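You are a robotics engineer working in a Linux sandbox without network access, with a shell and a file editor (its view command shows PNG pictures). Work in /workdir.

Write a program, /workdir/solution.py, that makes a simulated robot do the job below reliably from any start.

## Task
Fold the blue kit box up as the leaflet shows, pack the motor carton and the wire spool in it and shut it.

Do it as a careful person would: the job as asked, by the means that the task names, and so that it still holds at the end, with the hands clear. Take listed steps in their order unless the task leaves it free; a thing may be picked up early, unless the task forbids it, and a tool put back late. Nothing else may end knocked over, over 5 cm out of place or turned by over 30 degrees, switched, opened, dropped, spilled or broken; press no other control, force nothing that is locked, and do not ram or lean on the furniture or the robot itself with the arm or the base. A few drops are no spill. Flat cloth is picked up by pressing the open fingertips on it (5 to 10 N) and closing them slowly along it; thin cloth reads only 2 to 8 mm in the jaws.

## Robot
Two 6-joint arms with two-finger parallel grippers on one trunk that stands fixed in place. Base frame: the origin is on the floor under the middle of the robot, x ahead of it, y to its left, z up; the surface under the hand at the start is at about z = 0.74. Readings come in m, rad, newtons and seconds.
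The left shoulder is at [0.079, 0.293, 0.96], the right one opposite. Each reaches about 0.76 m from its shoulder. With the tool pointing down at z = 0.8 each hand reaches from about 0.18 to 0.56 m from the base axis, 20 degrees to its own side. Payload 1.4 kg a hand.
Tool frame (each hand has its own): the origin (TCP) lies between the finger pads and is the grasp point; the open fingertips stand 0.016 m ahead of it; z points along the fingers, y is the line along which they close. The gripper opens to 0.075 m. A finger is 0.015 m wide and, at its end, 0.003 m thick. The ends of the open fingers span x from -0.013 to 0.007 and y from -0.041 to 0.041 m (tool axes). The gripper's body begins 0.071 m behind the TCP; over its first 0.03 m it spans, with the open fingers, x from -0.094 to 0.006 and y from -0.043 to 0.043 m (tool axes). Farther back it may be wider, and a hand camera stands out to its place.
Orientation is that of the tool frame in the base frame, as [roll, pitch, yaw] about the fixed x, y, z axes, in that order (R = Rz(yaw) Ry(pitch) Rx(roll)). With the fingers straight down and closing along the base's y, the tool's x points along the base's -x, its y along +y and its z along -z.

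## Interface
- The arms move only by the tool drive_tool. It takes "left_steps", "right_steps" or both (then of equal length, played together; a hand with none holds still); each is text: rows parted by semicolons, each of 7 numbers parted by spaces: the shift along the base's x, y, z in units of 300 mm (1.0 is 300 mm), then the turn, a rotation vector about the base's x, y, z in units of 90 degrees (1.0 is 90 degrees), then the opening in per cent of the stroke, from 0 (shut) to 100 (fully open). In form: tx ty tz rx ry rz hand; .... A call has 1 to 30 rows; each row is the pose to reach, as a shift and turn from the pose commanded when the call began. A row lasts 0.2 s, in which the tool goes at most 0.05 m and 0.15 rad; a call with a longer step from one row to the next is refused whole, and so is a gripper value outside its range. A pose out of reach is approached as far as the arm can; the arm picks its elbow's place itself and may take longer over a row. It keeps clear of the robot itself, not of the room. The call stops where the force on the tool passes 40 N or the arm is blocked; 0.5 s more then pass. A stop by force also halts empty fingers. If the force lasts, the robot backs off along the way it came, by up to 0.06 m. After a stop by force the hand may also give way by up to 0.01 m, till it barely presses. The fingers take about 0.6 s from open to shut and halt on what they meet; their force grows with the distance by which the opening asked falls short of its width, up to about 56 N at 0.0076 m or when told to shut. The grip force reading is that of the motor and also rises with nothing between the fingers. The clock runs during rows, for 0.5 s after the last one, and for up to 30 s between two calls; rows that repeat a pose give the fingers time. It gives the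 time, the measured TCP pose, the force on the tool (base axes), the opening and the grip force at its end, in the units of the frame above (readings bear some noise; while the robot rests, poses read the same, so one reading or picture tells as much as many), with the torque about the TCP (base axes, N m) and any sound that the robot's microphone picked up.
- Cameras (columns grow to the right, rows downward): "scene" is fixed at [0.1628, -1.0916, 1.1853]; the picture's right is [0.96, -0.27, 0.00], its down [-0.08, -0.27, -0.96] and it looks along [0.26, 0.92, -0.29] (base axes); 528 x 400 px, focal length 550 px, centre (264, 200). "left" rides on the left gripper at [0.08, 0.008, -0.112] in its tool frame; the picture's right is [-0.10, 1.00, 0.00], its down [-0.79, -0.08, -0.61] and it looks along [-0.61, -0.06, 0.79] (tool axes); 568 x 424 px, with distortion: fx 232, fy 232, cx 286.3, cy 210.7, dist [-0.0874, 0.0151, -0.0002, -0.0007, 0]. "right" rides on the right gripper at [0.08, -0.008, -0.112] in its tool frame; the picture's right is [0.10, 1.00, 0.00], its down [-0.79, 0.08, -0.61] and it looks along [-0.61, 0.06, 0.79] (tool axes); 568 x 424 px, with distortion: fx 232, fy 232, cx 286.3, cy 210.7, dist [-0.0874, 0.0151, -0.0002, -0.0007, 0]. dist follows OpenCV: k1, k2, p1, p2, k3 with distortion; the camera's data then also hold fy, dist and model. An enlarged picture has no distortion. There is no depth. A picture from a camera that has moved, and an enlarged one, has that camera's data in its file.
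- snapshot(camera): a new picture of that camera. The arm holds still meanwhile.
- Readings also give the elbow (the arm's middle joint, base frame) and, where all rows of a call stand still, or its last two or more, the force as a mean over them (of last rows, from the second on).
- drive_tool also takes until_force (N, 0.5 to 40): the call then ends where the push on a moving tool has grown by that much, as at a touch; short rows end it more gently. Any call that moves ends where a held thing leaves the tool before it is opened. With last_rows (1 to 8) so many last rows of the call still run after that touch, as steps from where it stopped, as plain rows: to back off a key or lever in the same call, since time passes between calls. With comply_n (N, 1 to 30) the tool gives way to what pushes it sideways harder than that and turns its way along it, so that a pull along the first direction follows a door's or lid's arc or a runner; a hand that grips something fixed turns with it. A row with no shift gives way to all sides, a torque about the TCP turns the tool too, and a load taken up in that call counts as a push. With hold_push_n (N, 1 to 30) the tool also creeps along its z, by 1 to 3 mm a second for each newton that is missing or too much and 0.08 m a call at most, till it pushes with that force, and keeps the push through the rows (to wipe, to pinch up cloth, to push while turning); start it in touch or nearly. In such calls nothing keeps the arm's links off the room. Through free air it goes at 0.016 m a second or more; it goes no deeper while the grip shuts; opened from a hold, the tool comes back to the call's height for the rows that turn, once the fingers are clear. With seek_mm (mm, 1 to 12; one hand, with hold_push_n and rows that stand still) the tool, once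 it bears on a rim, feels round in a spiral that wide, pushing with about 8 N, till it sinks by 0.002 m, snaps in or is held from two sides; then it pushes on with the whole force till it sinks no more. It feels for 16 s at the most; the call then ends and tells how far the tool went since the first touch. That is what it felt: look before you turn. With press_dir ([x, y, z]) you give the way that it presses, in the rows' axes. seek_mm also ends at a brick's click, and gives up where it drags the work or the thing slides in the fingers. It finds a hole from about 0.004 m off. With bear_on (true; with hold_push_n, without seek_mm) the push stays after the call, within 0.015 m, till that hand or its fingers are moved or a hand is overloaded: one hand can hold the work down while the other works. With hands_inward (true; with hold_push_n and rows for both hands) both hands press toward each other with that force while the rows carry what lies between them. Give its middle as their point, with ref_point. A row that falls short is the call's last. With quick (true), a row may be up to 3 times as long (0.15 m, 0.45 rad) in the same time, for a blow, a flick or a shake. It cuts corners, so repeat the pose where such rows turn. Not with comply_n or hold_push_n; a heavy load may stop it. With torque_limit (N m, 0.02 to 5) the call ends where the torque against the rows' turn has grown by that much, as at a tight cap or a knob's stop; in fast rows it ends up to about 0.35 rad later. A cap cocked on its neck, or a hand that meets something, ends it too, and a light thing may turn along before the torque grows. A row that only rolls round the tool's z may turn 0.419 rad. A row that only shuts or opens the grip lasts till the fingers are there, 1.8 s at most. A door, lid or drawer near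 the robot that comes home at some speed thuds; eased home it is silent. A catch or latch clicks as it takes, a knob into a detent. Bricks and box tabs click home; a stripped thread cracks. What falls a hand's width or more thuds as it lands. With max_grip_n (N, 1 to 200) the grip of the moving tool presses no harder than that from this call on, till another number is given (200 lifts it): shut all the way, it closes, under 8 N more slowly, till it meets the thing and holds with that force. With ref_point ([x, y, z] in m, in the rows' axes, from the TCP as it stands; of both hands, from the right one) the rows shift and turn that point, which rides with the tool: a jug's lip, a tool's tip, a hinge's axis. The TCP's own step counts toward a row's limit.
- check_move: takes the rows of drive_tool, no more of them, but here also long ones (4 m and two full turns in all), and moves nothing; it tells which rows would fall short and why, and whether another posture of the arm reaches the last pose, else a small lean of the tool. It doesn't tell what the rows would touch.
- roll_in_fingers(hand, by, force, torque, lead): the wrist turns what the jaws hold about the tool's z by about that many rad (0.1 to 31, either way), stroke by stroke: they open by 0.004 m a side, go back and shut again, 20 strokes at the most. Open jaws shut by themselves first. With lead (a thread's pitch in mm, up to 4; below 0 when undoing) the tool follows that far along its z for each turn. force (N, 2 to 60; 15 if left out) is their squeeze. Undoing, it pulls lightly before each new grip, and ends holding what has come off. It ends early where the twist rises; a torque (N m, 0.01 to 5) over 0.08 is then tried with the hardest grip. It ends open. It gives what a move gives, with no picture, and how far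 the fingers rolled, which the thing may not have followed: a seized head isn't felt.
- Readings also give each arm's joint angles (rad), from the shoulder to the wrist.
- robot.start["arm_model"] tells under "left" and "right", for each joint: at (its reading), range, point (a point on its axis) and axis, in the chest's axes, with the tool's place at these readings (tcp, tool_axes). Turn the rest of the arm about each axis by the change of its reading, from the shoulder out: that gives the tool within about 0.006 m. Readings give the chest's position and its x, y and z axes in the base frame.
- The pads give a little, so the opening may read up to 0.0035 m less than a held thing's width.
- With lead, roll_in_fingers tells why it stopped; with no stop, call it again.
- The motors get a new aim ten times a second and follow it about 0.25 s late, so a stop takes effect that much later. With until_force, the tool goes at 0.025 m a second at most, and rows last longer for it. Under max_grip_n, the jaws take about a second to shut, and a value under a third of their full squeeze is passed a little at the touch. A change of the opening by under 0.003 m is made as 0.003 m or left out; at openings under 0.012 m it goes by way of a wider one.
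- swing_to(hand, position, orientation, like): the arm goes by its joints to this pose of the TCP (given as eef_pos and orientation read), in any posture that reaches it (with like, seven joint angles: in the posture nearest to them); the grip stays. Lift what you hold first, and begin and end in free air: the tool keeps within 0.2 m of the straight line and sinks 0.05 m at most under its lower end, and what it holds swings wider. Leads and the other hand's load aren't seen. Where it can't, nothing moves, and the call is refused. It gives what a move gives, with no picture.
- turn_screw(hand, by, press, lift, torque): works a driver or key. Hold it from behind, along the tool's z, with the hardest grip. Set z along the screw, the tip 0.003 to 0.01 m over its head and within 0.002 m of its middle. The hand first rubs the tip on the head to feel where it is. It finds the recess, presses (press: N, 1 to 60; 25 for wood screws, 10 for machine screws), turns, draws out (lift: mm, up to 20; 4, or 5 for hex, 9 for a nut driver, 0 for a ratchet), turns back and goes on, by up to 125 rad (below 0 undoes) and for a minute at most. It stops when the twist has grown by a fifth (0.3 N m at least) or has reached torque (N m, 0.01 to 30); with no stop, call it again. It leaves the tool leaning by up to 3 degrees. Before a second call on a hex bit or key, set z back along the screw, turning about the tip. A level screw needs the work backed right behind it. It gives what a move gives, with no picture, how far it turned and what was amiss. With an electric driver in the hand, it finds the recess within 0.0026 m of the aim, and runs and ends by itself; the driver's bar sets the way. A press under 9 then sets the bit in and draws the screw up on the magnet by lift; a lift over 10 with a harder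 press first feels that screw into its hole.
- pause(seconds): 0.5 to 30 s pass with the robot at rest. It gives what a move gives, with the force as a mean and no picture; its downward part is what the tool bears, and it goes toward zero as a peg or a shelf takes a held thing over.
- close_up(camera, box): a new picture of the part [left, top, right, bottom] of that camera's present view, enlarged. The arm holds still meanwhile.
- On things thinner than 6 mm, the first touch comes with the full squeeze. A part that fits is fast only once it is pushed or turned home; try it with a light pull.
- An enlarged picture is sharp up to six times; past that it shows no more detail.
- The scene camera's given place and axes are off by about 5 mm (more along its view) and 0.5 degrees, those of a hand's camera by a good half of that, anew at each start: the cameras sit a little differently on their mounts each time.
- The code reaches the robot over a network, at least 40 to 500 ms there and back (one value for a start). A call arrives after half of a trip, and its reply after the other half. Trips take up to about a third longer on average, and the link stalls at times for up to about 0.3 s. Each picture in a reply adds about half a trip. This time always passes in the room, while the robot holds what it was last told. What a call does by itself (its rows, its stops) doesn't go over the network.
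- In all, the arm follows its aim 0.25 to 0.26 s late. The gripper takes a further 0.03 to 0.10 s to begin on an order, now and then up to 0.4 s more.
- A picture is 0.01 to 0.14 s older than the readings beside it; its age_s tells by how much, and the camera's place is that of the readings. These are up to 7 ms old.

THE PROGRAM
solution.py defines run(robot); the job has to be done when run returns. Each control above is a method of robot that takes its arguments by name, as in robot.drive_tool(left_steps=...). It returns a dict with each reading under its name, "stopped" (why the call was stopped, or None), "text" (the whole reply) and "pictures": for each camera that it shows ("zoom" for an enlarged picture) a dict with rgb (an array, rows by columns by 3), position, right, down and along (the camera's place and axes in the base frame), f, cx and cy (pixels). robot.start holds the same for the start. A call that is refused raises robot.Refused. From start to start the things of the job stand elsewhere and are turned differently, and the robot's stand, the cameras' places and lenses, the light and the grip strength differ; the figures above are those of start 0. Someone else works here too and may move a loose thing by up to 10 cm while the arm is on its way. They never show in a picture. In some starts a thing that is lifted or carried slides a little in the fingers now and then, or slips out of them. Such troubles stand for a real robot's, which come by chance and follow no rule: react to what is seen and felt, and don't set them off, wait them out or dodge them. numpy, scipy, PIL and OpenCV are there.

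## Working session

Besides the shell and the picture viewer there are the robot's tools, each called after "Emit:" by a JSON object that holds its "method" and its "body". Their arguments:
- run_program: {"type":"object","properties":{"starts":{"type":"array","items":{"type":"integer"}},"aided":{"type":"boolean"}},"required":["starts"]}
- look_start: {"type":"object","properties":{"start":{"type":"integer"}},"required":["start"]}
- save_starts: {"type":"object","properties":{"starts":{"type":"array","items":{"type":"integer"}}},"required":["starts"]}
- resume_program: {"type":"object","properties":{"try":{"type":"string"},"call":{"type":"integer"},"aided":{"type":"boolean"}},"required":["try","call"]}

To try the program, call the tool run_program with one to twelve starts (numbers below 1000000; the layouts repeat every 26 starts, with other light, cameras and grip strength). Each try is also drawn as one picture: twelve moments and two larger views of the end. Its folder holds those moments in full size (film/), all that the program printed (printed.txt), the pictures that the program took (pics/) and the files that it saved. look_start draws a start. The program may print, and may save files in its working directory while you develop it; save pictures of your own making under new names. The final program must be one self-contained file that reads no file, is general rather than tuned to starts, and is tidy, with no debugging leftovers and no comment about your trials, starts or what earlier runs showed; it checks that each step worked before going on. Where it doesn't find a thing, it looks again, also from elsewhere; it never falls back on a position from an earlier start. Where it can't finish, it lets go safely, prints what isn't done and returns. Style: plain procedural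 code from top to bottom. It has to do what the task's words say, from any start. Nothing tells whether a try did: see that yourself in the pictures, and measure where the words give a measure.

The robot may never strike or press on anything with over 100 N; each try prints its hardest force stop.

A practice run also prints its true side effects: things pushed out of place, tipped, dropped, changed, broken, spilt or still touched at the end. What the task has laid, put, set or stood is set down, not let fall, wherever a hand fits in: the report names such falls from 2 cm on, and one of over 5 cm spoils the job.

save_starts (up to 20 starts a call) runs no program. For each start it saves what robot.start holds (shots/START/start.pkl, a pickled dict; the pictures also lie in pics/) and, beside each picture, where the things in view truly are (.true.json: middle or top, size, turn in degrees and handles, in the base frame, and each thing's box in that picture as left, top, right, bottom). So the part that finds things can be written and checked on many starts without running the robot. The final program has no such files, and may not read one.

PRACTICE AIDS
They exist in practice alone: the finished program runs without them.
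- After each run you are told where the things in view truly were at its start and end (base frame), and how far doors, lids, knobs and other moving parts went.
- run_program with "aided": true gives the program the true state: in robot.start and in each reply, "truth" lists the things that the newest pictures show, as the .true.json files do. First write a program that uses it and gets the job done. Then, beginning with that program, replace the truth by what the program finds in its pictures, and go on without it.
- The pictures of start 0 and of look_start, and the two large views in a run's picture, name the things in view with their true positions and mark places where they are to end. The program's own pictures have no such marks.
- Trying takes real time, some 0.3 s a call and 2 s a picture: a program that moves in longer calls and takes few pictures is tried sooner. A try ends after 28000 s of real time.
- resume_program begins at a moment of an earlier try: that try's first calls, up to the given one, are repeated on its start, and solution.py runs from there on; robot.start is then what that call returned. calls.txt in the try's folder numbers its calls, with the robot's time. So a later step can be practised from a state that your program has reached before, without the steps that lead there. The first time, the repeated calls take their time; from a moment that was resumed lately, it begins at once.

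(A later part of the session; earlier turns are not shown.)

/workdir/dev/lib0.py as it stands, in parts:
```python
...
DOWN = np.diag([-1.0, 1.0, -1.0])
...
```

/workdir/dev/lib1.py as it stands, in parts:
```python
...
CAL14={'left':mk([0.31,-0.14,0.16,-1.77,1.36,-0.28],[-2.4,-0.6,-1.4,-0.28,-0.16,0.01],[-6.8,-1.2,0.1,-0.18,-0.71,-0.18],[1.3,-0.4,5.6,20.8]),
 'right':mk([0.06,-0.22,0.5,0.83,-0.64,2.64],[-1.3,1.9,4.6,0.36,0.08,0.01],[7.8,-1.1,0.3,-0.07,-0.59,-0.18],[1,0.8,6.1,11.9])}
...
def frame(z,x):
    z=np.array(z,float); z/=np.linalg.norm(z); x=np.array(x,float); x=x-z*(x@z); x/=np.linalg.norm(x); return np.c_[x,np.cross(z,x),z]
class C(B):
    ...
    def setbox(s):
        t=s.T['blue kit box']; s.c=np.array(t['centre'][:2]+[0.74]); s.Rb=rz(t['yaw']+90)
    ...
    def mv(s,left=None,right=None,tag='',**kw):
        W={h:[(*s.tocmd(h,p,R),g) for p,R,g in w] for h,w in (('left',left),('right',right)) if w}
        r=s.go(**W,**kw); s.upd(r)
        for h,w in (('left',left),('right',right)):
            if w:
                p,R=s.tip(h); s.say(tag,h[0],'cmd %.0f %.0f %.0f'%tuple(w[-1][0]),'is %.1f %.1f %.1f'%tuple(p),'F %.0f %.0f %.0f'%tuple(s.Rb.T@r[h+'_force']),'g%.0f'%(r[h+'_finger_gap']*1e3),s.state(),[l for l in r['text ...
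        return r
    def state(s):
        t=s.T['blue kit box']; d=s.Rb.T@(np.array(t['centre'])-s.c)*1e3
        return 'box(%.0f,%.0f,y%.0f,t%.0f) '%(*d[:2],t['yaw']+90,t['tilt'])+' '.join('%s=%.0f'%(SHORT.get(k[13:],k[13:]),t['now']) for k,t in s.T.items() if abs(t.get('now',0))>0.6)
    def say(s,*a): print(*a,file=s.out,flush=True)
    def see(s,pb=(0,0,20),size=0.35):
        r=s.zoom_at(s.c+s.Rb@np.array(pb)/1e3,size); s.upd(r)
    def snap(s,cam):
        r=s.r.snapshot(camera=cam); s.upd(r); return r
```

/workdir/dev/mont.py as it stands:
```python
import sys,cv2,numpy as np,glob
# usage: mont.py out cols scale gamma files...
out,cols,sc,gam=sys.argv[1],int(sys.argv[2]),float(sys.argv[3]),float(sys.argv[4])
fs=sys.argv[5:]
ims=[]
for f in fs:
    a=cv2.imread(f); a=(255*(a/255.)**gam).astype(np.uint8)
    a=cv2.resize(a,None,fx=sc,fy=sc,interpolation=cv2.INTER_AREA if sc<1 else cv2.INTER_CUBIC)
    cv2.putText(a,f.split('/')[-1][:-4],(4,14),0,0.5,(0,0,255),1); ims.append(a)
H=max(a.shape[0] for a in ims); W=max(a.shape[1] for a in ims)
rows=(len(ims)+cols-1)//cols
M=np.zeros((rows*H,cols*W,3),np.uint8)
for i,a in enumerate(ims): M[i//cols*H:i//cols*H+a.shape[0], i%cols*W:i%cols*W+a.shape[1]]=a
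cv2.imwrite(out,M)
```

View /workdir/pics/a.png

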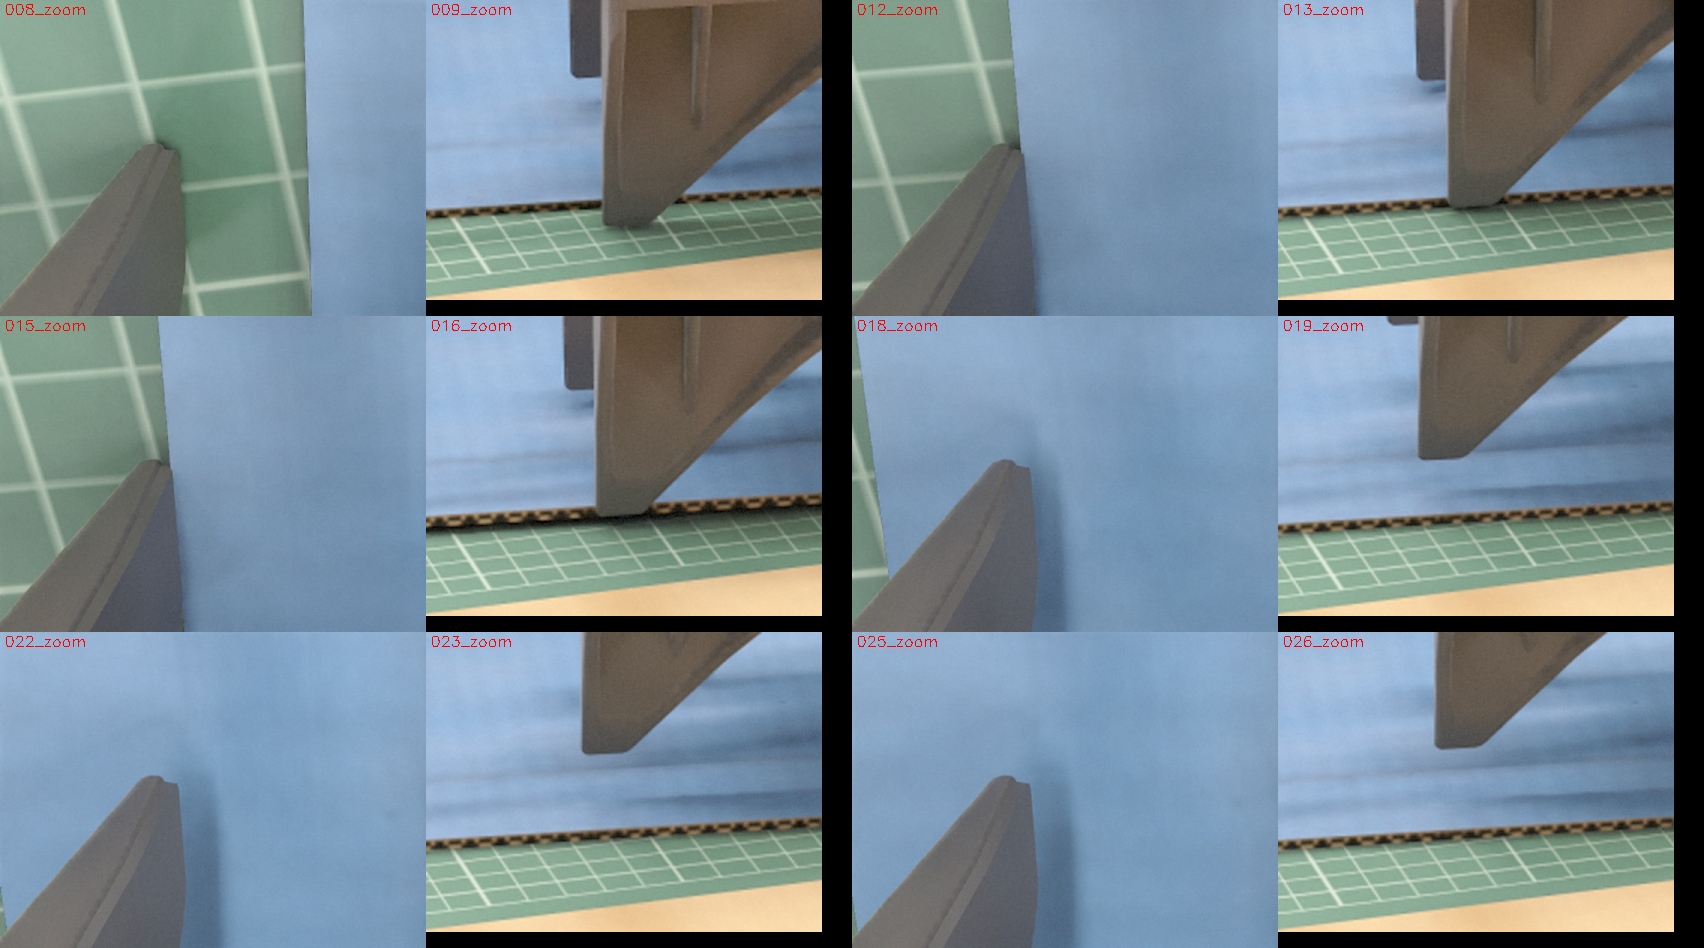

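```bash
cd /workdir; ls; ls dev; cat dev/mk.sh; cat dev/lib0.py; cat dev/lib1.py; cat dev/e10.py
```

```text
dev
pics
runs
shots
solution.py
start0
cal1.py
cal2.py
cal3.py
e1.py
e10.py
e2.py
e3.py
e4.py
e5.py
e6.py
e7.py
e8.py
e9.py
kin.py
lib0.py
lib1.py
mk.sh
mont.py
vis.py
cd /workdir; cat dev/lib0.py dev/kin.py dev/vis.py dev/lib1.py dev/$1.py > solution.py
import numpy as np, pickle, time
from scipy.spatial.transform import Rotation as Rot
np.set_printoptions(precision=4, suppress=True, linewidth=200)
DOWN = np.diag([-1.0, 1.0, -1.0])
def rz(a): return Rot.from_euler('z', a, degrees=True).as_matrix()
def ry(a): return Rot.from_euler('y', a, degrees=True).as_matrix()
def rx(a): return Rot.from_euler('x', a, degrees=True).as_matrix()
class B:
    def __init__(s, robot):
        s.r = robot; s.last = robot.start; s.log=[]
        s.cmd = {h: [np.array(robot.start[h+'_eef_pos']), Rot.from_euler('xyz', robot.start[h+'_orientation']).as_matrix(), robot.start[h+'_finger_gap']/0.075*100] for h in ('left','right')}
    def pose(s,h):
        return np.array(s.last[h+'_eef_pos']), Rot.from_euler('xyz', s.last[h+'_orientation']).as_matrix()
    def path(s, h, wps, step=0.03, astep=0.12):
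        p,R,g = s.cmd[h]; out=[]
        for w in wps:
            p1 = p if w[0] is None else np.array(w[0],float); R1 = R if w[1] is None else w[1]; g1 = g if w[2] is None else w[2]
            rv = Rot.from_matrix(R1@R.T).as_rotvec()
            n = max(1,int(np.ceil(max(np.linalg.norm(p1-p)/step, np.linalg.norm(rv)/astep))))
            for i in range(1,n+1):
                out.append((p+(p1-p)*i/n, Rot.from_rotvec(rv*i/n).as_matrix()@R, g+(g1-g)*i/n))
            p,R,g=p1,R1,g1
        return out
    def go(s, left=None, right=None, step=0.03, astep=0.12, hold=0, **kw):
        P = {h: s.path(h,w,step,astep) for h,w in (('left',left),('right',right)) if w is not None}
        n = max(len(v) for v in P.values())+hold
        for h in P: P[h] += [P[h][-1]]*(n-len(P[h]))
        for i in range(0,n,30):
            a={}
            for h in P:
                p0,R0,_=s.cmd[h]
                a[h+'_steps']=";".join(" ".join("%.5f"%v for v in list((p-p0)/0.3)+list(Rot.from_matrix(R@R0.T).as_rotvec()/(np.pi/2))+[min(100,max(0,g))]) for p,R,g in P[h][i:i+30])
            r=s.r.drive_tool(**a,**kw); s.last=r; s.log.append({k:v for k,v in r.items() if k!='pictures'})
            for h in P: s.cmd[h]=list(P[h][min(i+29,n-1)])
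            if r['stopped']:
                print('STOPPED',r['stopped']); break
        return r
    def show(s,h,tag=''):
        p,R=s.pose(h); pc,Rc,_=s.cmd[h]
        print(tag,h,'t',s.last['time'],'p',p,'err mm',np.round((p-pc)*1e3,1),'deg',np.round(Rot.from_matrix(R@Rc.T).as_rotvec(degrees=True),1),'F',s.last[h+'_force'],'gap',s.last[h+'_finger_gap'],'q',s.last[h+'_joint angles'])
    def zoom_at(s, P, size, cam='scene'):
        c=s.r.start['pictures']['scene'] if not hasattr(s,'sc') else s.sc
        d=np.array(P)-c['position']; z=d@c['along']
        u=c['cx']+c['f']*(d@c['right'])/z; v=c['cy']+c['f']*(d@c['down'])/z; w=c['f']*size/z/2
        h=w*400/528
        box=[int(max(0,u-w)),int(max(0,v-h)),int(min(528,u+w)),int(min(400,v+h))]
        return s.r.close_up(camera='scene',box=box)
def grav_tau(pts,axs,R):
    com=[(pts[1]+pts[2])/2,(pts[2]+pts[3])/2,pts[4],pts[5]+R[:,2]*0.04]; m=[1.2,1.0,0.6,0.7]; first=[1,2,3,5]
    return np.array([sum(axs[j]@np.cross(c-pts[j],[0,0,-9.8*mm]) for c,mm,f in zip(com,m,first) if f>=j) for j in range(1,5)])
def true_fk(A,x,q):
    p,R,pts,axs=A.fk(q,True); dq=x[:6].copy(); dq[1:5]+=x[18:22]*grav_tau(pts,axs,R)
    p,R=A.fk(q+dq); E=expm(x[15:18])
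    return E@(p-A.pt[0])+A.pt[0]+x[12:15],E@R
def mk(dq,cam,base,g): return np.r_[np.radians(dq),np.array(cam[:3])/1e3,np.radians(cam[3:]),np.array(base[:3])/1e3,np.radians(base[3:]),np.array(g)/1e3]
CAL14={'left':mk([0.31,-0.14,0.16,-1.77,1.36,-0.28],[-2.4,-0.6,-1.4,-0.28,-0.16,0.01],[-6.8,-1.2,0.1,-0.18,-0.71,-0.18],[1.3,-0.4,5.6,20.8]),
 'right':mk([0.06,-0.22,0.5,0.83,-0.64,2.64],[-1.3,1.9,4.6,0.36,0.08,0.01],[7.8,-1.1,0.3,-0.07,-0.59,-0.18],[1,0.8,6.1,11.9])}
SHORT={'left side':'sideL','right side':'sideR','left front ear':'fearL','right front ear':'fearR','left back ear':'bearL','right back ear':'bearR','front wall':'front','wall top':'top','inner wall':'inner','back wall':'back','lid':'lid','left lid wing':'wingL','right lid wing':'wingR'}
TIP=np.array([0,0,0.016])
def frame(z,x):
    z=np.array(z,float); z/=np.linalg.norm(z); x=np.array(x,float); x=x-z*(x@z); x/=np.linalg.norm(x); return np.c_[x,np.cross(z,x),z]
class C(B):
    def __init__(s,robot,cal):
        super().__init__(robot); s.cal=cal; s.A={h:Arm(robot.start,h) for h in cal}; s.out=open('log.txt','w'); s.T={}
        s.upd(robot.start); s.setbox()
    def upd(s,r):
        for t in r.get('truth',[]): s.T[t['name']]=t
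    def setbox(s):
        t=s.T['blue kit box']; s.c=np.array(t['centre'][:2]+[0.74]); s.Rb=rz(t['yaw']+90)
    def q(s,h): return np.array(s.last[h+'_joint angles'])[JI]
    def tocmd(s,h,pb,Rb):
        """pb: tip in box mm, Rb: tool axes in box frame"""
        R=s.Rb@Rb; p=s.c+s.Rb@np.array(pb)/1e3-R@TIP; A=s.A[h]; pc,Rc=p,R; q=None
        for i in range(4):
            q,e=A.ik(pc,Rc,q); pt,Rt=true_fk(A,s.cal[h],q); p0,R0=A.fk(q); pc=p0+p-pt; Rc=R@Rt.T@R0
        if e>1e-3 or np.min(np.minimum(q-A.rng[:,0],A.rng[:,1]-q))<0.03: print('REACH',h,pb,e,q)
        return pc,Rc
    def tip(s,h):
        A=s.A[h]; q=s.q(h); pt,Rt=true_fk(A,s.cal[h],q); p0,R0=A.fk(q); p,R=s.pose(h)
        pt=pt+p-p0; Rt=Rt@R0.T@R
        return s.Rb.T@(pt+Rt@TIP-s.c)*1e3, s.Rb.T@Rt
    def mv(s,left=None,right=None,tag='',**kw):
        W={h:[(*s.tocmd(h,p,R),g) for p,R,g in w] for h,w in (('left',left),('right',right)) if w}
        r=s.go(**W,**kw); s.upd(r)
        for h,w in (('left',left),('right',right)):
            if w:
                p,R=s.tip(h); s.say(tag,h[0],'cmd %.0f %.0f %.0f'%tuple(w[-1][0]),'is %.1f %.1f %.1f'%tuple(p),'F %.0f %.0f %.0f'%tuple(s.Rb.T@r[h+'_force']),'g%.0f'%(r[h+'_finger_gap']*1e3),s.state(),[l for l in r['text'].split('\n') if 'sound' in l or 'click' in l or 'short' in l] or '')
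        return r
    def state(s):
        t=s.T['blue kit box']; d=s.Rb.T@(np.array(t['centre'])-s.c)*1e3
        return 'box(%.0f,%.0f,y%.0f,t%.0f) '%(*d[:2],t['yaw']+90,t['tilt'])+' '.join('%s=%.0f'%(SHORT.get(k[13:],k[13:]),t['now']) for k,t in s.T.items() if abs(t.get('now',0))>0.6)
    def say(s,*a): print(*a,file=s.out,flush=True)
    def see(s,pb=(0,0,20),size=0.35):
        r=s.zoom_at(s.c+s.Rb@np.array(pb)/1e3,size); s.upd(r)
    def snap(s,cam):
        r=s.r.snapshot(camera=cam); s.upd(r); return r
def run(robot):
    b=C(robot,CAL14)
    RL=frame([0.1,-0.2,-1],[-1,0,0])
    b.mv(left=[([-20,60,80],RL,0)],right=[([0,-180,80],DOWN,0)])
    b.snap('scene')
    for z in (5,-35): b.mv(left=[([-20,60,z],RL,0)],step=0.01)
    b.setbox()
    t=np.radians(8); g=100
    RR=frame([0,np.sin(t),-np.cos(t)],[-1,0,0])
    off=RR[:,1]*(g*0.375+1.2)
    def M(u,v,z,**k):
        b.mv(right=[(np.array([u,v,z])+off,RR,g)],**k)
        if z<45: robot.close_up(camera='right',box=[200,158,256,200]); b.see((0,-130,5),0.07)
    M(0,-145,50); M(0,-140,-4,step=0.008); M(0,-105,2,step=0.004)
    for z in (12,17,20,23): M(0,-105,z)
```

```bash
cd /workdir; cat dev/kin.py; cat dev/vis.py; ls runs; ls start0/pics
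```

```text
def skew(a): return np.array([[0,-a[2],a[1]],[a[2],0,-a[0]],[-a[1],a[0],0]])
def expm(v):
    t=np.linalg.norm(v)
    if t<1e-12: return np.eye(3)
    K=skew(v/t); return np.eye(3)+np.sin(t)*K+(1-np.cos(t))*K@K
JI=[0,1,3,4,5,6]
class Arm:
    def __init__(s,start,h):
        m=start['arm_model'][h]; c=np.array(start['chest position']); A=np.array(start['chest axes']).T
        s.at=np.array(m['at'])[JI]; s.rng=np.array(m['range'])[JI]
        s.pt=np.array(m['point'])[JI]@A.T+c; s.ax=np.array(m['axis'])[JI]@A.T; s.ax/=np.linalg.norm(s.ax,axis=1)[:,None]
        s.tcp=A@np.array(m['tcp'])+c; s.R=A@Rot.from_matrix(np.array(m['tool_axes']).T).as_matrix()
    def fk(s,q,full=False):
        R=np.eye(3); t=np.zeros(3); pts=[]; axs=[]
        for i in range(6):
            pts.append(R@s.pt[i]+t); axs.append(R@s.ax[i])
            E=expm(s.ax[i]*(q[i]-s.at[i])); t=t+R@(s.pt[i]-E@s.pt[i]); R=R@E
        p=R@s.tcp+t; R=R@s.R
        if full: return p,R,np.array(pts),np.array(axs)
        return p,R
    def jac(s,q):
        p,R,pts,axs=s.fk(q,True)
        return p,R,np.vstack([np.cross(axs,p-pts).T,axs.T])
    def ik(s,p1,R1,q=None,it=60):
        q=np.array([s.at[0],0.6,1.5,0.8,1.57,0.0]) if q is None else np.array(q)
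        for k in range(it):
            p,R,J=s.jac(q); e=np.r_[p1-p,0.2*Rot.from_matrix(R1@R.T).as_rotvec()]; J[3:]*=0.2
            if np.linalg.norm(e)<1e-5: break
            d=J.T@np.linalg.solve(J@J.T+1e-5*np.eye(6),e); d*=min(1,0.4/np.abs(d).max())
            q=np.clip(q+d,s.rng[:,0],s.rng[:,1])
        return q,np.linalg.norm(e)
import cv2
THICK=0.003
def _mirror(poly): return [(u,-v) for u,v in poly][::-1]
def _both(half): return half+_mirror(half)
def make_panels():
    """name: (parent, point on hinge, direction away from hinge, outline in mm, indices of edges that are creases)."""
    P={'base':(None,(0,0),(1,0),_both([(76.5,86.5),(-76.5,86.5)])),
       'front':('base',(-76.5,0),(-1,0),_both([(-76.5,88),(-120,88)])),
       'top':('front',(-120,0),(-1,0),_both([(-120,84),(-126.3,84)])),
       'inner':('top',(-126.3,0),(-1,0),_both([(-126.3,83.7),(-168,81)])),
       'back':('base',(76.5,0),(1,0),_both([(120,86.5),(76.5,86.5)])),
       'lid':('back',(120,0),(1,0),_both([(263,83),(120,83)])),
       'flap':('lid',(263,0),(1,0),_both([(297.5,65.5),(263,77.2)]))}
    for s,k in ((1,'L'),(-1,'R')):
        f=(lambda p:p) if s>0 else _mirror
        P['side'+k]=('base',(0,s*86.5),(0,s),f([(73.5,86.5),(73.5,129.9),(-73.5,129.9),(-73.5,86.5)]))
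        P['fear'+k]=('side'+k,(-73.5,0),(-1,0),f([(-73.5,90.1),(-73.5,127.9),(-110,127.9),(-129.6,117.8),(-129.6,90.1)]))
        P['bear'+k]=('side'+k,(73.5,0),(1,0),f([(123.7,90.1),(123.7,117.8),(104,127.9),(73.5,127.9),(73.5,90.1)]))
        P['wing'+k]=('lid',(0,s*83),(0,s),f([(255.5,83),(242.6,117),(164.5,117),(152,111),(141,104),(133,97.5),(128,90.5),(126,83)]))
    out={}
    for k,(par,pt,d,poly) in P.items():
        poly=np.array(poly,float)/1000; e=np.roll(poly,-1,0)-poly; n=np.c_[e[:,1],-e[:,0]]/np.linalg.norm(e,axis=1)[:,None]
        out[k]=dict(parent=par,pt=np.r_[pt,0]/1000,axis=np.cross(np.r_[d,0],[0,0,1.]),poly=poly,normal=n,off=(n*poly).sum(1))
    return out
PANELS=make_panels(); NAMES=list(PANELS)
SLOTS=[np.array([(-72.8,a),(-67.8,a),(-67.8,b),(-72.8,b)])/1000 for a,b in ((29.3,66.2),(-66.2,-29.3))]
def inside(k,uv):
    p=PANELS[k]; return (uv@p['normal'].T<p['off']).all(1)
def make_samples(step=0.004):
    S=[]
    for i,k in enumerate(NAMES):
        p=PANELS[k]; loops=[p['poly']]+([s[::-1] for s in SLOTS] if k=='base' else [])
        for li,poly in enumerate(loops):
            for a,b in zip(poly,np.roll(poly,-1,0)):
                L=np.linalg.norm(b-a); t=(b-a)/L; n=max(1,int((L-0.002)/(step if li==0 and L>0.05 else step*0.6)))
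                for j in range(n):
                    q=a+t*(0.001+(L-0.002)*(j+0.5)/n)
                    if k=='inner' and q[0]<-0.1675 and 0.027<abs(q[1])<0.068: continue
                    for side in (1,-1): S.append([i,side,q[0],q[1],t[0],t[1],li>0])
    return np.array(S)
SAMPLES=make_samples()
def fold(ang):
    F={}
    for k,p in PANELS.items():
        if p['parent'] is None: F[k]=(np.eye(3),np.zeros(3)); continue
        R,t=F[p['parent']]; E=expm(p['axis']*np.radians(ang.get(k,0.)))
        F[k]=(R@E,t+R@(p['pt']-E@p['pt']))
    return F
def project(cam,X):
    z=np.maximum(X[...,2],1e-3); x=X[...,0]/z; y=X[...,1]/z
    if 'dist' in cam:
        k1,k2,p1,p2,_=cam['dist']; r=np.minimum(x*x+y*y,4); g=1+k1*r+k2*r*r
        x,y=x*g+2*p1*x*y+p2*(r+2*x*x), y*g+p1*(r+2*y*y)+2*p2*x*y
    return np.stack([cam['cx']+cam['f']*x-0.5,cam['cy']+cam['f']*y-0.5],-1)
def rays(cam,px):
    xy=(np.asarray(px,float)+0.5-[cam['cx'],cam['cy']])/cam['f']
    if 'dist' in cam: xy=cv2.undistortPointsIter(xy.reshape(-1,1,2),np.eye(3),np.array(cam['dist'],float),None,None,(1,12,0)).reshape(xy.shape)
    return np.concatenate([xy,np.ones(xy.shape[:-1]+(1,))],-1)
def cam_axes(cam): return Rot.from_matrix(np.array([cam['right'],cam['down'],cam['along']]).T).as_matrix()
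def cast(F,o,d):
    """first hit of rays o+t d on the panels: depth, panel, and whether on a face."""
    best=np.full(len(d),np.inf); who=np.full(len(d),-1); face=np.zeros(len(d),bool)
    for i,k in enumerate(NAMES):
        R,t=F[k]; p=PANELS[k]; oo=R.T@(o-t); dd=d@R
        N=np.vstack([[0,0,1],[0,0,-1],np.c_[p['normal'],np.zeros(len(p['off']))]]); off=np.r_[THICK/2,THICK/2,p['off']]
        den=dd@N.T; den[np.abs(den)<1e-12]=1e-12; tt=(off-N@oo)/den
        ti=np.where(den<0,tt,-np.inf); t0=ti.max(1); t1=np.where(den>0,tt,np.inf).min(1)
        hit=(t0<t1)&(t0>0)&(t0<best); f=ti.argmax(1)<2
        if k=='base':
            q=oo+dd*t0[:,None]
            for s in SLOTS: f&=~((q[:,:2]>s.min(0))&(q[:,:2]<s.max(0))).all(1)
        best[hit]=t0[hit]; who[hit]=i; face[hit]=f[hit]
    return best,who,face
def blueness(rgb):
    a=rgb.astype('f4'); b=a[...,2]-0.25*a[...,0]-0.75*a[...,1]
    return cv2.GaussianBlur(b,(0,0),0.6), cv2.GaussianBlur(b,(0,0),0.8)/(cv2.GaussianBlur(a[...,2],(0,0),0.8)+12)
def hand_hulls(gap):
    H=[]
    for s in (1,-1):
        g=gap/2
        H.append([(x,s*(g+y),z) for x0,z,th in ((-0.008,0.017,0.003),(-0.034,-0.01,0.007)) for x in (0.007,x0) for y in (0,th) for z in (z,)])
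        H.append([(x,s*(g+y),z) for x0,z,th in ((-0.034,-0.01,0.007),(-0.07,-0.045,0.024)) for x in (0.007,x0) for y in (0,th) for z in (z,)])
        H.append([(x,s*(g+y),z) for x in (0.007,-0.095) for y in (-0.001,0.025) for z in (-0.043,-0.066)])
    H.append([(x,y,z) for x in (0.009,-0.095) for y in (-0.045,0.045) for z in (-0.058,-0.085)])
    H.append([(x,y,z) for x in (-0.014,-0.075) for y in (-0.03,0.03) for z in (-0.08,-0.2)])
    return [np.array(h) for h in H]
def hide_mask(cam,hands):
    """hands: list of (R,t,gap,margin) tool->camera"""
    m=np.zeros(cam['rgb'].shape[:2],np.uint8)
    for R,t,gap,mar in hands:
        for h in hand_hulls(gap):
            a,b=h[:,None],h[None]; X=(a+(b-a)*np.linspace(0,1,5)[:,None,None,None]).reshape(-1,3)@R.T+t
            X=X[(X[:,2]>0.01)&(np.hypot(X[:,0],X[:,1])<2*X[:,2])]
            if len(X)>2:
                c=cv2.convexHull(np.round(project(cam,X)).astype(np.int32)); cv2.fillPoly(m,[c],1); cv2.polylines(m,[c],True,1,2*mar)
    return m
def sample(img,px):
    return cv2.remap(img,px[...,0].astype('f4'),px[...,1].astype('f4'),cv2.INTER_LINEAR,borderMode=cv2.BORDER_REPLICATE)
def edge_points(cam,R,t,ang,hide):
    """R,t: box->camera. visible model edge points where blue meets something else."""
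    F=fold(ang); S=SAMPLES; idx=S[:,0].astype(int)
    Rs=np.array([F[k][0] for k in NAMES])[idx]; ts=np.array([F[k][1] for k in NAMES])[idx]
    loc=np.c_[S[:,2:4],S[:,1]*THICK/2]
    P=np.einsum('nij,nj->ni',Rs,loc)+ts; T=np.einsum('nij,nj->ni',Rs[:,:,:2],S[:,4:6]); N=Rs[:,:,2]*S[:,1:2]
    o=-R.T@t; v=o-P; v/=np.linalg.norm(v,axis=1)[:,None]
    X=P@R.T+t; px=project(cam,X); h,w=hide.shape
    ok=((v*N).sum(1)>0.12)&(X[:,2]>0.02)&(np.hypot(X[:,0],X[:,1])<1.9*X[:,2])&(px>3).all(1)&(px<[w-4,h-4]).all(1)
    P,T,px,idx,loc,side=P[ok],T[ok],px[ok],idx[ok],loc[ok],S[ok,1]
    if not ok.any(): return P,px,px,idx,loc
    tp=project(cam,(P+T*0.001)@R.T+t)-px; tp/=np.linalg.norm(tp,axis=1)[:,None]+1e-12
    n=np.c_[-tp[:,1],tp[:,0]]*side[:,None]
    _,w1,f1=cast(F,o,rays(cam,px-1.2*n)@R); _,w2,f2=cast(F,o,rays(cam,px+0.6*n)@R); _,w3,f3=cast(F,o,rays(cam,px+1.6*n)@R)
    ok=(w1==idx)&f1&~f2&~f3&(hide[np.round(px[:,1]).astype(int),np.round(px[:,0]).astype(int)]==0)
    return P[ok],px[ok],n[ok],idx[ok],loc[ok]
def find_edges(B,Bn,hide,px,n,rng):
    s=np.arange(-rng-2,rng+2.01,0.5); Q=px[:,None]+s[None,:,None]*n[:,None]
    b=sample(B,Q); bn=sample(Bn,Q); hd=sample(hide.astype('f4'),Q)
    g=b[:,2:-6]-b[:,6:-2]; inn=bn[:,:-8]; out=np.minimum(bn[:,8:],bn[:,6:-2])
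    rel=g/np.maximum(b[:,:-8],8)
    good=(inn>0.2)&(out<0.6*inn)&(hd[:,8:]+hd[:,:-8]==0)&(g>4)
    peak=np.zeros_like(good); peak[:,1:-1]=(g[:,1:-1]>=g[:,:-2])&(g[:,1:-1]>g[:,2:])
    sc=np.where(good&peak,np.minimum(rel,0.7)/(1+(s[4:-4]/rng)**2),0)
    j=np.clip(sc.argmax(1),1,g.shape[1]-2); i=np.arange(len(j)); ok=sc[i,j]>0.1
    den=g[i,j-1]-2*g[i,j]+g[i,j+1]; d=s[4:-4][j]+0.25*(g[i,j-1]-g[i,j+1])/np.where(den<-1e-6,den,-1e9)
    return d,ok
def chain(k):
    out=[]
    while PANELS[k]['parent']: out.append(k); k=PANELS[k]['parent']
    return out
def fit(cam,R,t,ang,hide,free={},sig=(0.02,0.1),ranges=(24,16,10,6,4,3,2,2),pivot=np.zeros(3)):
    """R,t: box->camera; the prior turns about pivot (box axes)."""
    B,Bn=blueness(cam['rgb']); ang=dict(ang); a0=dict(ang); fr=list(free); acc=np.zeros(6)
    W=np.r_[[1/sig[0]]*3,[1/sig[1]]*3,[1/np.radians(free[k]) for k in fr]]**2; info={}
    for rng in ranges:
        P,px,n,idx,loc=edge_points(cam,R,t,ang,hide)
        if len(P)<5: break
        d,ok=find_edges(B,Bn,hide,px,n,rng); F=fold(ang)
        G=np.stack([((project(cam,(P+e*1e-4)@R.T+t)-px)*n).sum(1)/1e-4 for e in np.eye(3)],1)
        J=[G,np.cross(P-pivot,G)]
        for k in fr:
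            Rk,tk=F[k]; p=PANELS[k]; on=np.array([k in chain(m) for m in NAMES])[idx]
            J.append(((np.cross(Rk@p['axis'],P-(Rk@p['pt']+tk))*G).sum(1)*on)[:,None])
        J=np.hstack(J); cur=np.r_[acc,[np.radians(ang.get(k,0)-a0.get(k,0)) for k in fr]]; x=np.zeros(len(W))
        for it in range(6):
            r=d-J@x; c=max(0.7,rng*0.5*0.7**it); w=ok/(1+(r/c)**2)**2/max(1.0,rng/3)**2
            H=J.T@(J*w[:,None])+np.diag(W); x=np.linalg.solve(H,J.T@(w*d)-W*cur)
        E=expm(x[3:6]); t=t+R@(x[:3]+pivot-E@pivot); R=R@E; acc+=x[:6]
        for k,dx in zip(fr,x[6:]): ang[k]=ang.get(k,0)+np.degrees(dx)
        good=ok&(np.abs(d-J@x)<1.2)
        info=dict(n=len(P),good=int(good.sum()),rms=float(np.sqrt(np.mean((d-J@x)[good]**2))) if good.any() else 9,H=H,px=px,okm=good,idx=idx,res=d-J@x,loc=loc,nrm=n)
    return R,t,ang,info
def draw(cam,info,hide=None,sc=2):
    im=cv2.cvtColor(cam['rgb'],cv2.COLOR_RGB2BGR)
    if hide is not None: cv2.drawContours(im,cv2.findContours(hide,cv2.RETR_LIST,cv2.CHAIN_APPROX_NONE)[0],-1,(255,0,255),1)
    im=cv2.resize(im,None,fx=sc,fy=sc,interpolation=cv2.INTER_CUBIC)
    for p,g in zip(info.get('px',[]),info.get('okm',[])): cv2.circle(im,tuple(np.round((p+0.5)*sc-0.5).astype(int)),1,(0,255,255) if g else (0,0,255),-1)
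    return im
003_start0
004_start0
005_start1
006_start5
007_start14
007_start40
008_start14
009_start14
010_start14
011_start14
012_start14
013_start14
014_start14
000_left.json
000_left.png
000_right.json
000_right.png
000_scene.json
000_scene.png
```

View /workdir/start0/pics/000_scene.png

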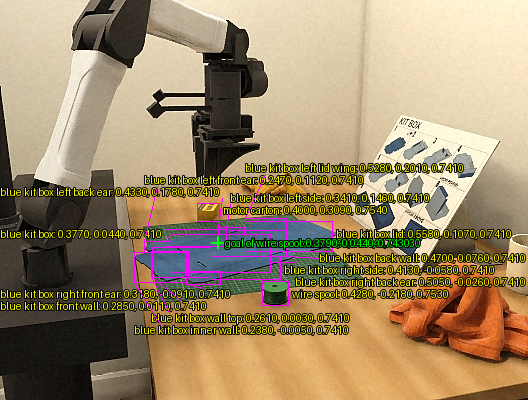

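```bash
cd /workdir; ls runs/003_start0 runs/003_start0/pics runs/004_start0/pics runs/014_start14 runs/014_start14/pics; ls pics; cat runs/014_start14/log.txt
```

```text
runs/003_start0:
calls.txt
film
film.png
pics
printed.txt
solution.py

runs/003_start0/pics:
000_left.json
000_left.png
000_right.json
000_right.png
000_scene.json
000_scene.png
001_zoom.json
001_zoom.png
002_zoom.json
002_zoom.png
003_zoom.json
003_zoom.png
004_zoom.json
004_zoom.png
005_zoom.json
005_zoom.png
006_zoom.json
006_zoom.png

runs/004_start0/pics:
000_left.json
000_left.png
000_right.json
000_right.png
000_scene.json
000_scene.png
002_right.json
002_right.png
003_zoom.json
003_zoom.png
004_scene.json
004_scene.png

runs/014_start14:
calls.txt
film
film.png
log.txt
pics
printed.txt
solution.py

runs/014_start14/pics:
000_left.json
000_left.png
000_right.json
000_right.png
000_scene.json
000_scene.png
002_scene.json
002_scene.png
008_zoom.json
008_zoom.png
009_zoom.json
009_zoom.png
012_zoom.json
012_zoom.png
013_zoom.json
013_zoom.png
015_zoom.json
015_zoom.png
016_zoom.json
016_zoom.png
018_zoom.json
018_zoom.png
019_zoom.json
019_zoom.png
022_zoom.json
022_zoom.png
023_zoom.json
023_zoom.png
025_zoom.json
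025_zoom.png
026_zoom.json
026_zoom.png
a.png
all_left.png
all_right.png
all_scene.png
flat_raw.png
 l cmd -20 60 80 is -19.9 61.6 80.2 F -1 0 0 g0 box(0,0,y-9,t0)  
 r cmd 0 -180 80 is -2.3 -183.0 81.6 F 0 1 0 g0 box(0,0,y-9,t0)  
 l cmd -20 60 5 is -19.4 60.8 6.1 F 0 -0 1 g0 box(0,0,y-9,t0)  
 l cmd -20 60 -35 is -19.0 60.2 2.4 F -5 6 20 g0 box(0,0,y-9,t0)  
 r cmd 0 -107 55 is -1.3 -107.6 56.0 F -2 -2 -0 g75 box(0,0,y-9,t0)  
 r cmd 0 -102 1 is 1.3 -101.2 5.5 F 2 -1 4 g75 box(0,0,y-9,t0)  
 r cmd 0 -67 7 is 0.8 -88.9 4.3 F -0 -6 -0 g75 box(0,0,y-9,t0) sideR=1 
 r cmd 0 -67 17 is 1.1 -88.9 6.9 F 2 -3 -4 g75 box(0,0,y-9,t0) sideR=3 
 r cmd 0 -67 22 is -4.4 -76.9 17.7 F -0 -1 -1 g75 box(0,0,y-9,t0) sideR=1 
 r cmd 0 -67 25 is -1.2 -72.2 22.3 F 1 1 -1 g75 box(0,-1,y-9,t0) sideR=1 
 r cmd 0 -67 28 is -0.1 -71.7 23.6 F -0 -0 -2 g75 box(0,-1,y-9,t0) sideR=1 
```

```bash
cd /workdir; python3 dev/mont.py /tmp/m.png 3 1 1 runs/003_start0/pics/00[1-6]_zoom.png; cat runs/003_start0/calls.txt; ls runs/014_start14/film
```

```text
1 0.1 s close_up
2 0.3 s close_up
3 0.5 s close_up
4 0.6 s close_up
5 0.8 s close_up
6 1.0 s close_up
00_0s.png
01_0s.png
02_3s.png
03_3s.png
04_9s.png
05_9s.png
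06_14s.png
07_14s.png
08_20s.png
09_20s.png
10_22s.png
11_22s.png
```

View /tmp/m.png

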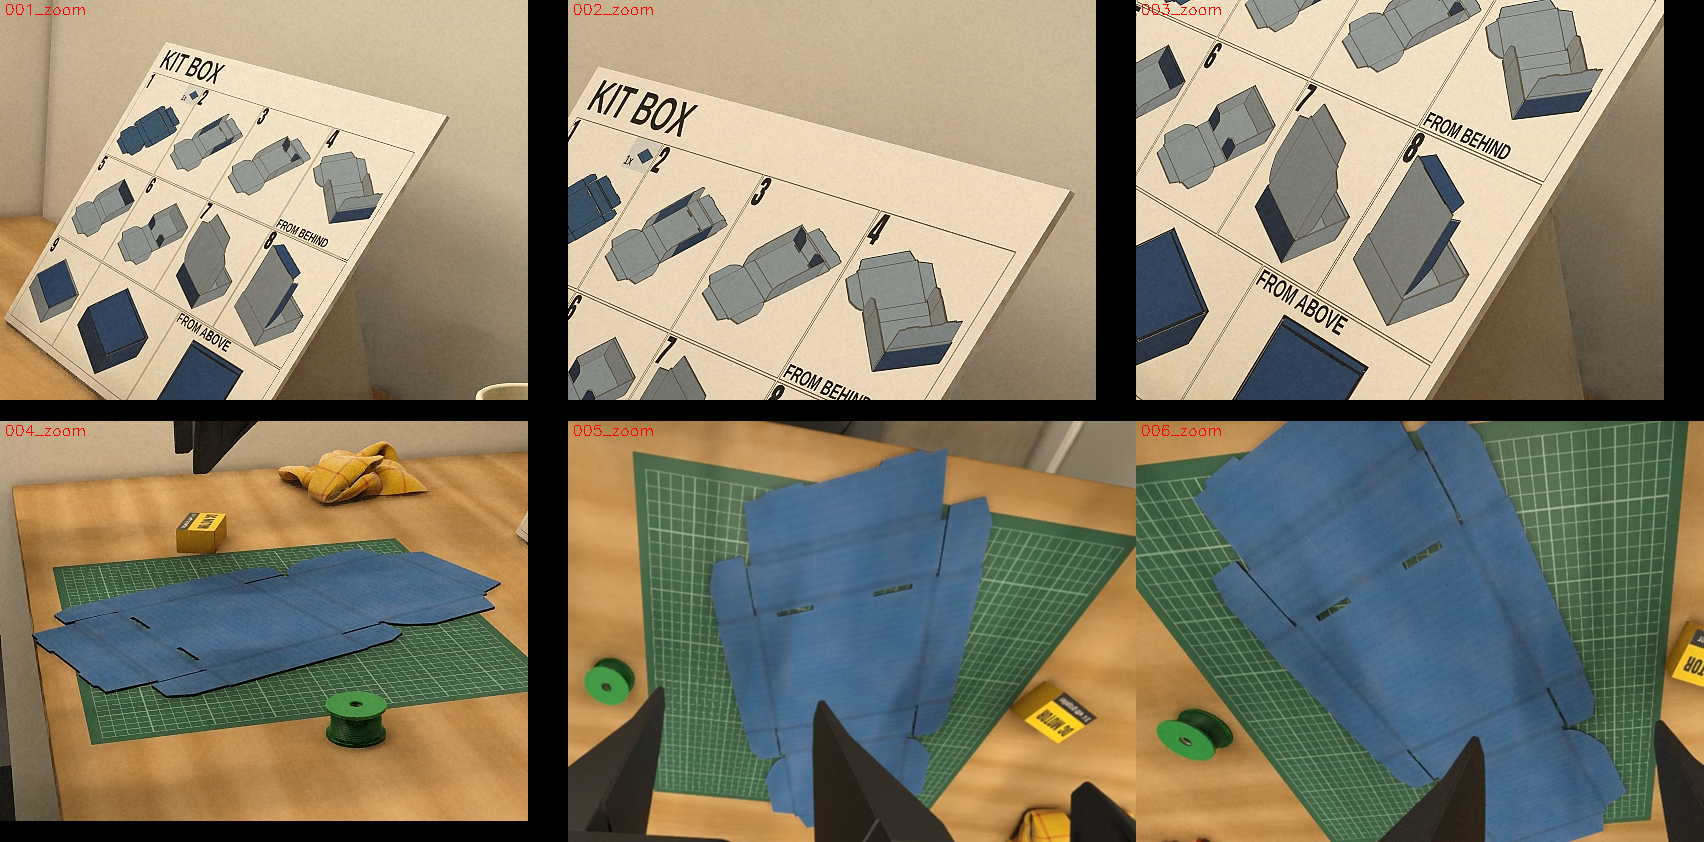

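```bash
cd /workdir; cat > dev/e11.py <<'E'
def run(robot):
    b=C(robot,CAL14)
    RL=frame([0.1,-0.2,-1],[-1,0,0])
    b.mv(left=[([-20,20,80],RL,0)],right=[([0,-180,80],DOWN,0)])
    b.snap('scene')
    for z in (5,-40): b.mv(left=[([-20,20,z],RL,0)],step=0.01)
    b.setbox()
    for t,pre,dv,dz,quick in ((8,25,10,40,False),(8,40,10,40,False),(0,35,20,60,True),(20,35,10,40,False),(40,25,10,40,False)):
        b.say('--- tilt',t,'pre',pre,dv,dz,quick)
        t=np.radians(t); g=100
        RR=frame([0,np.sin(t),-np.cos(t)],[-1,0,0])
        off=RR[:,1]*(g*0.375+1.2)
        def M(u,v,z,**k): b.mv(right=[(np.array([u,v,z])+off,RR,g)],**k)
        M(0,-145,50); M(0,-140,-6,step=0.008); M(0,-130+pre,-4,step=0.004)
        M(0,-130+pre+dv,dz,step=0.14 if quick else 0.049,quick=quick)
        b.see((0,-130,5),0.12)
        b.say(b.state())
E
sh dev/mk.sh e11
```

```text
(no output)
```

Emit:
{"method": "run_program", "body": {"starts": [14], "aided": true}}

```text
start 14: the program ran to its end; ended at 47 s after 29 calls; force stops 0; side effects: kit box is still touched; picture: runs/015_start14/film.png
truly, at the start (base frame, m): blue kit box middle [0.386, -0.01, 0.741], turned -99.0 degrees; motor carton middle [0.458, 0.267, 0.754], turned 42.0 degrees; blue kit box inside top [0.388, -0.01, 0.743], turned -99.0 degrees; wire spool middle [0.478, -0.206, 0.753], turned -111.0 degrees; blue kit box left front ear middle [0.304, 0.112, 0.741], turned to -0.0 degrees (shut 90.0, open 0.0); blue kit box left side middle [0.403, 0.097, 0.741], turned to 0.0 degrees (shut 90.0, open 0.0); blue kit box left back ear middle [0.499, 0.081, 0.741], turned to 0.0 degrees (shut 90.0, open 0.0); blue kit box front wall middle [0.289, 0.005, 0.741], turned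 to -0.0 degrees (shut 90.0, open 0.0); blue kit box wall top middle [0.264, 0.009, 0.741], turned to -0.0 degrees (shut 90.0, open 0.0); blue kit box inner wall middle [0.24, 0.013, 0.741], turned to -0.0 degrees (shut 90.0, open 0.0); blue kit box back wall middle [0.483, -0.026, 0.741], turned to -0.0 degrees (shut 90.0, open 0.0); blue kit box left lid wing middle [0.593, 0.056, 0.741], turned to 0.0 degrees (shut 90.0, open 0.0); blue kit box right front ear middle [0.27, -0.101, 0.741], turned to -0.0 degrees (shut 90.0, open 0.0); blue kit box right side middle [0.369, -0.117, 0.741], turned to 0.0 degrees (shut 90.0, open 0.0); blue kit box lid middle [0.575, -0.04, 0.741], turned to 0.0 degrees (shut 90.0, open 0.0); blue kit box right back ear middle [0.465, -0.132, 0.741], turned to 0.0 degrees (shut 90.0, open 0.0)
truly, at the end (base frame, m): blue kit box middle [0.386, -0.011, 0.741], turned -99.0 degrees; motor carton middle [0.458, 0.267, 0.754], turned 42.0 degrees; blue kit box inside top [0.388, -0.012, 0.743], turned -99.0 degrees; wire spool middle [0.478, -0.206, 0.753], turned -111.0 degrees; blue kit box right side middle [0.369, -0.118, 0.742], turned to 0.1 degrees (shut 90.0, open 0.0); blue kit box front wall middle [0.289, 0.004, 0.741], turned to 0.0 degrees (shut 90.0, open 0.0); blue kit box left side middle [0.403, 0.096, 0.741], turned to 0.0 degrees (shut 90.0, open 0.0); blue kit box right front ear middle [0.27, -0.102, 0.742], turned to 0.0 degrees (shut 90.0, open 0.0); blue kit box wall top middle [0.265, 0.008, 0.742], turned to -0.0 degrees (shut 90.0, open 0.0); blue kit box right back ear middle [0.466, -0.133, 0.742], turned to 0.1 degrees (shut 90.0, open 0.0); blue kit box left front ear middle [0.304, 0.111, 0.742], turned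 to 0.0 degrees (shut 90.0, open 0.0); blue kit box back wall middle [0.483, -0.027, 0.741], turned to 0.0 degrees (shut 90.0, open 0.0); blue kit box inner wall middle [0.24, 0.012, 0.742], turned to -0.0 degrees (shut 90.0, open 0.0); blue kit box left back ear middle [0.5, 0.08, 0.742], turned to 0.1 degrees (shut 90.0, open 0.0); blue kit box right lid wing middle [0.562, -0.139, 0.742], turned to -0.0 degrees (shut 90.0, open 0.0); blue kit box lid middle [0.575, -0.041, 0.742], turned to -0.0 degrees (shut 90.0, open 0.0)
truly, parts that move: blue kit box left front ear turns from 90 (shut) to 0 (open) degrees: -0 at the start, -0 to -0 on the way, 0 at the end; blue kit box left side turns from 90 (shut) to 0 (open) degrees: 0 at the start, 0 to 0 on the way, 0 at the end; blue kit box left back ear turns from 90 (shut) to 0 (open) degrees: 0 at the start, 0 to 0.1 on the way, 0.1 at the end; blue kit box front wall turns from 90 (shut) to 0 (open) degrees: -0 at the start, -0 to -0 on the way, 0 at the end; blue kit box wall top turns from 90 (shut) to 0 (open) degrees: -0 at the start, -0 to -0 on the way, -0 at the end; blue kit box inner wall turns from 90 (shut) to 0 (open) degrees: -0 at the start, -0 to -0 on the way, -0 at the end; blue kit box back wall turns from 90 (shut) to 0 (open) degrees: -0 at the start, -0 to 0.1 on the way, 0 at the end; blue kit box left lid wing turns from 90 (shut) to 0 (open) degrees: 0 at the start, 0 to 0 on the way, 0 at the end
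```

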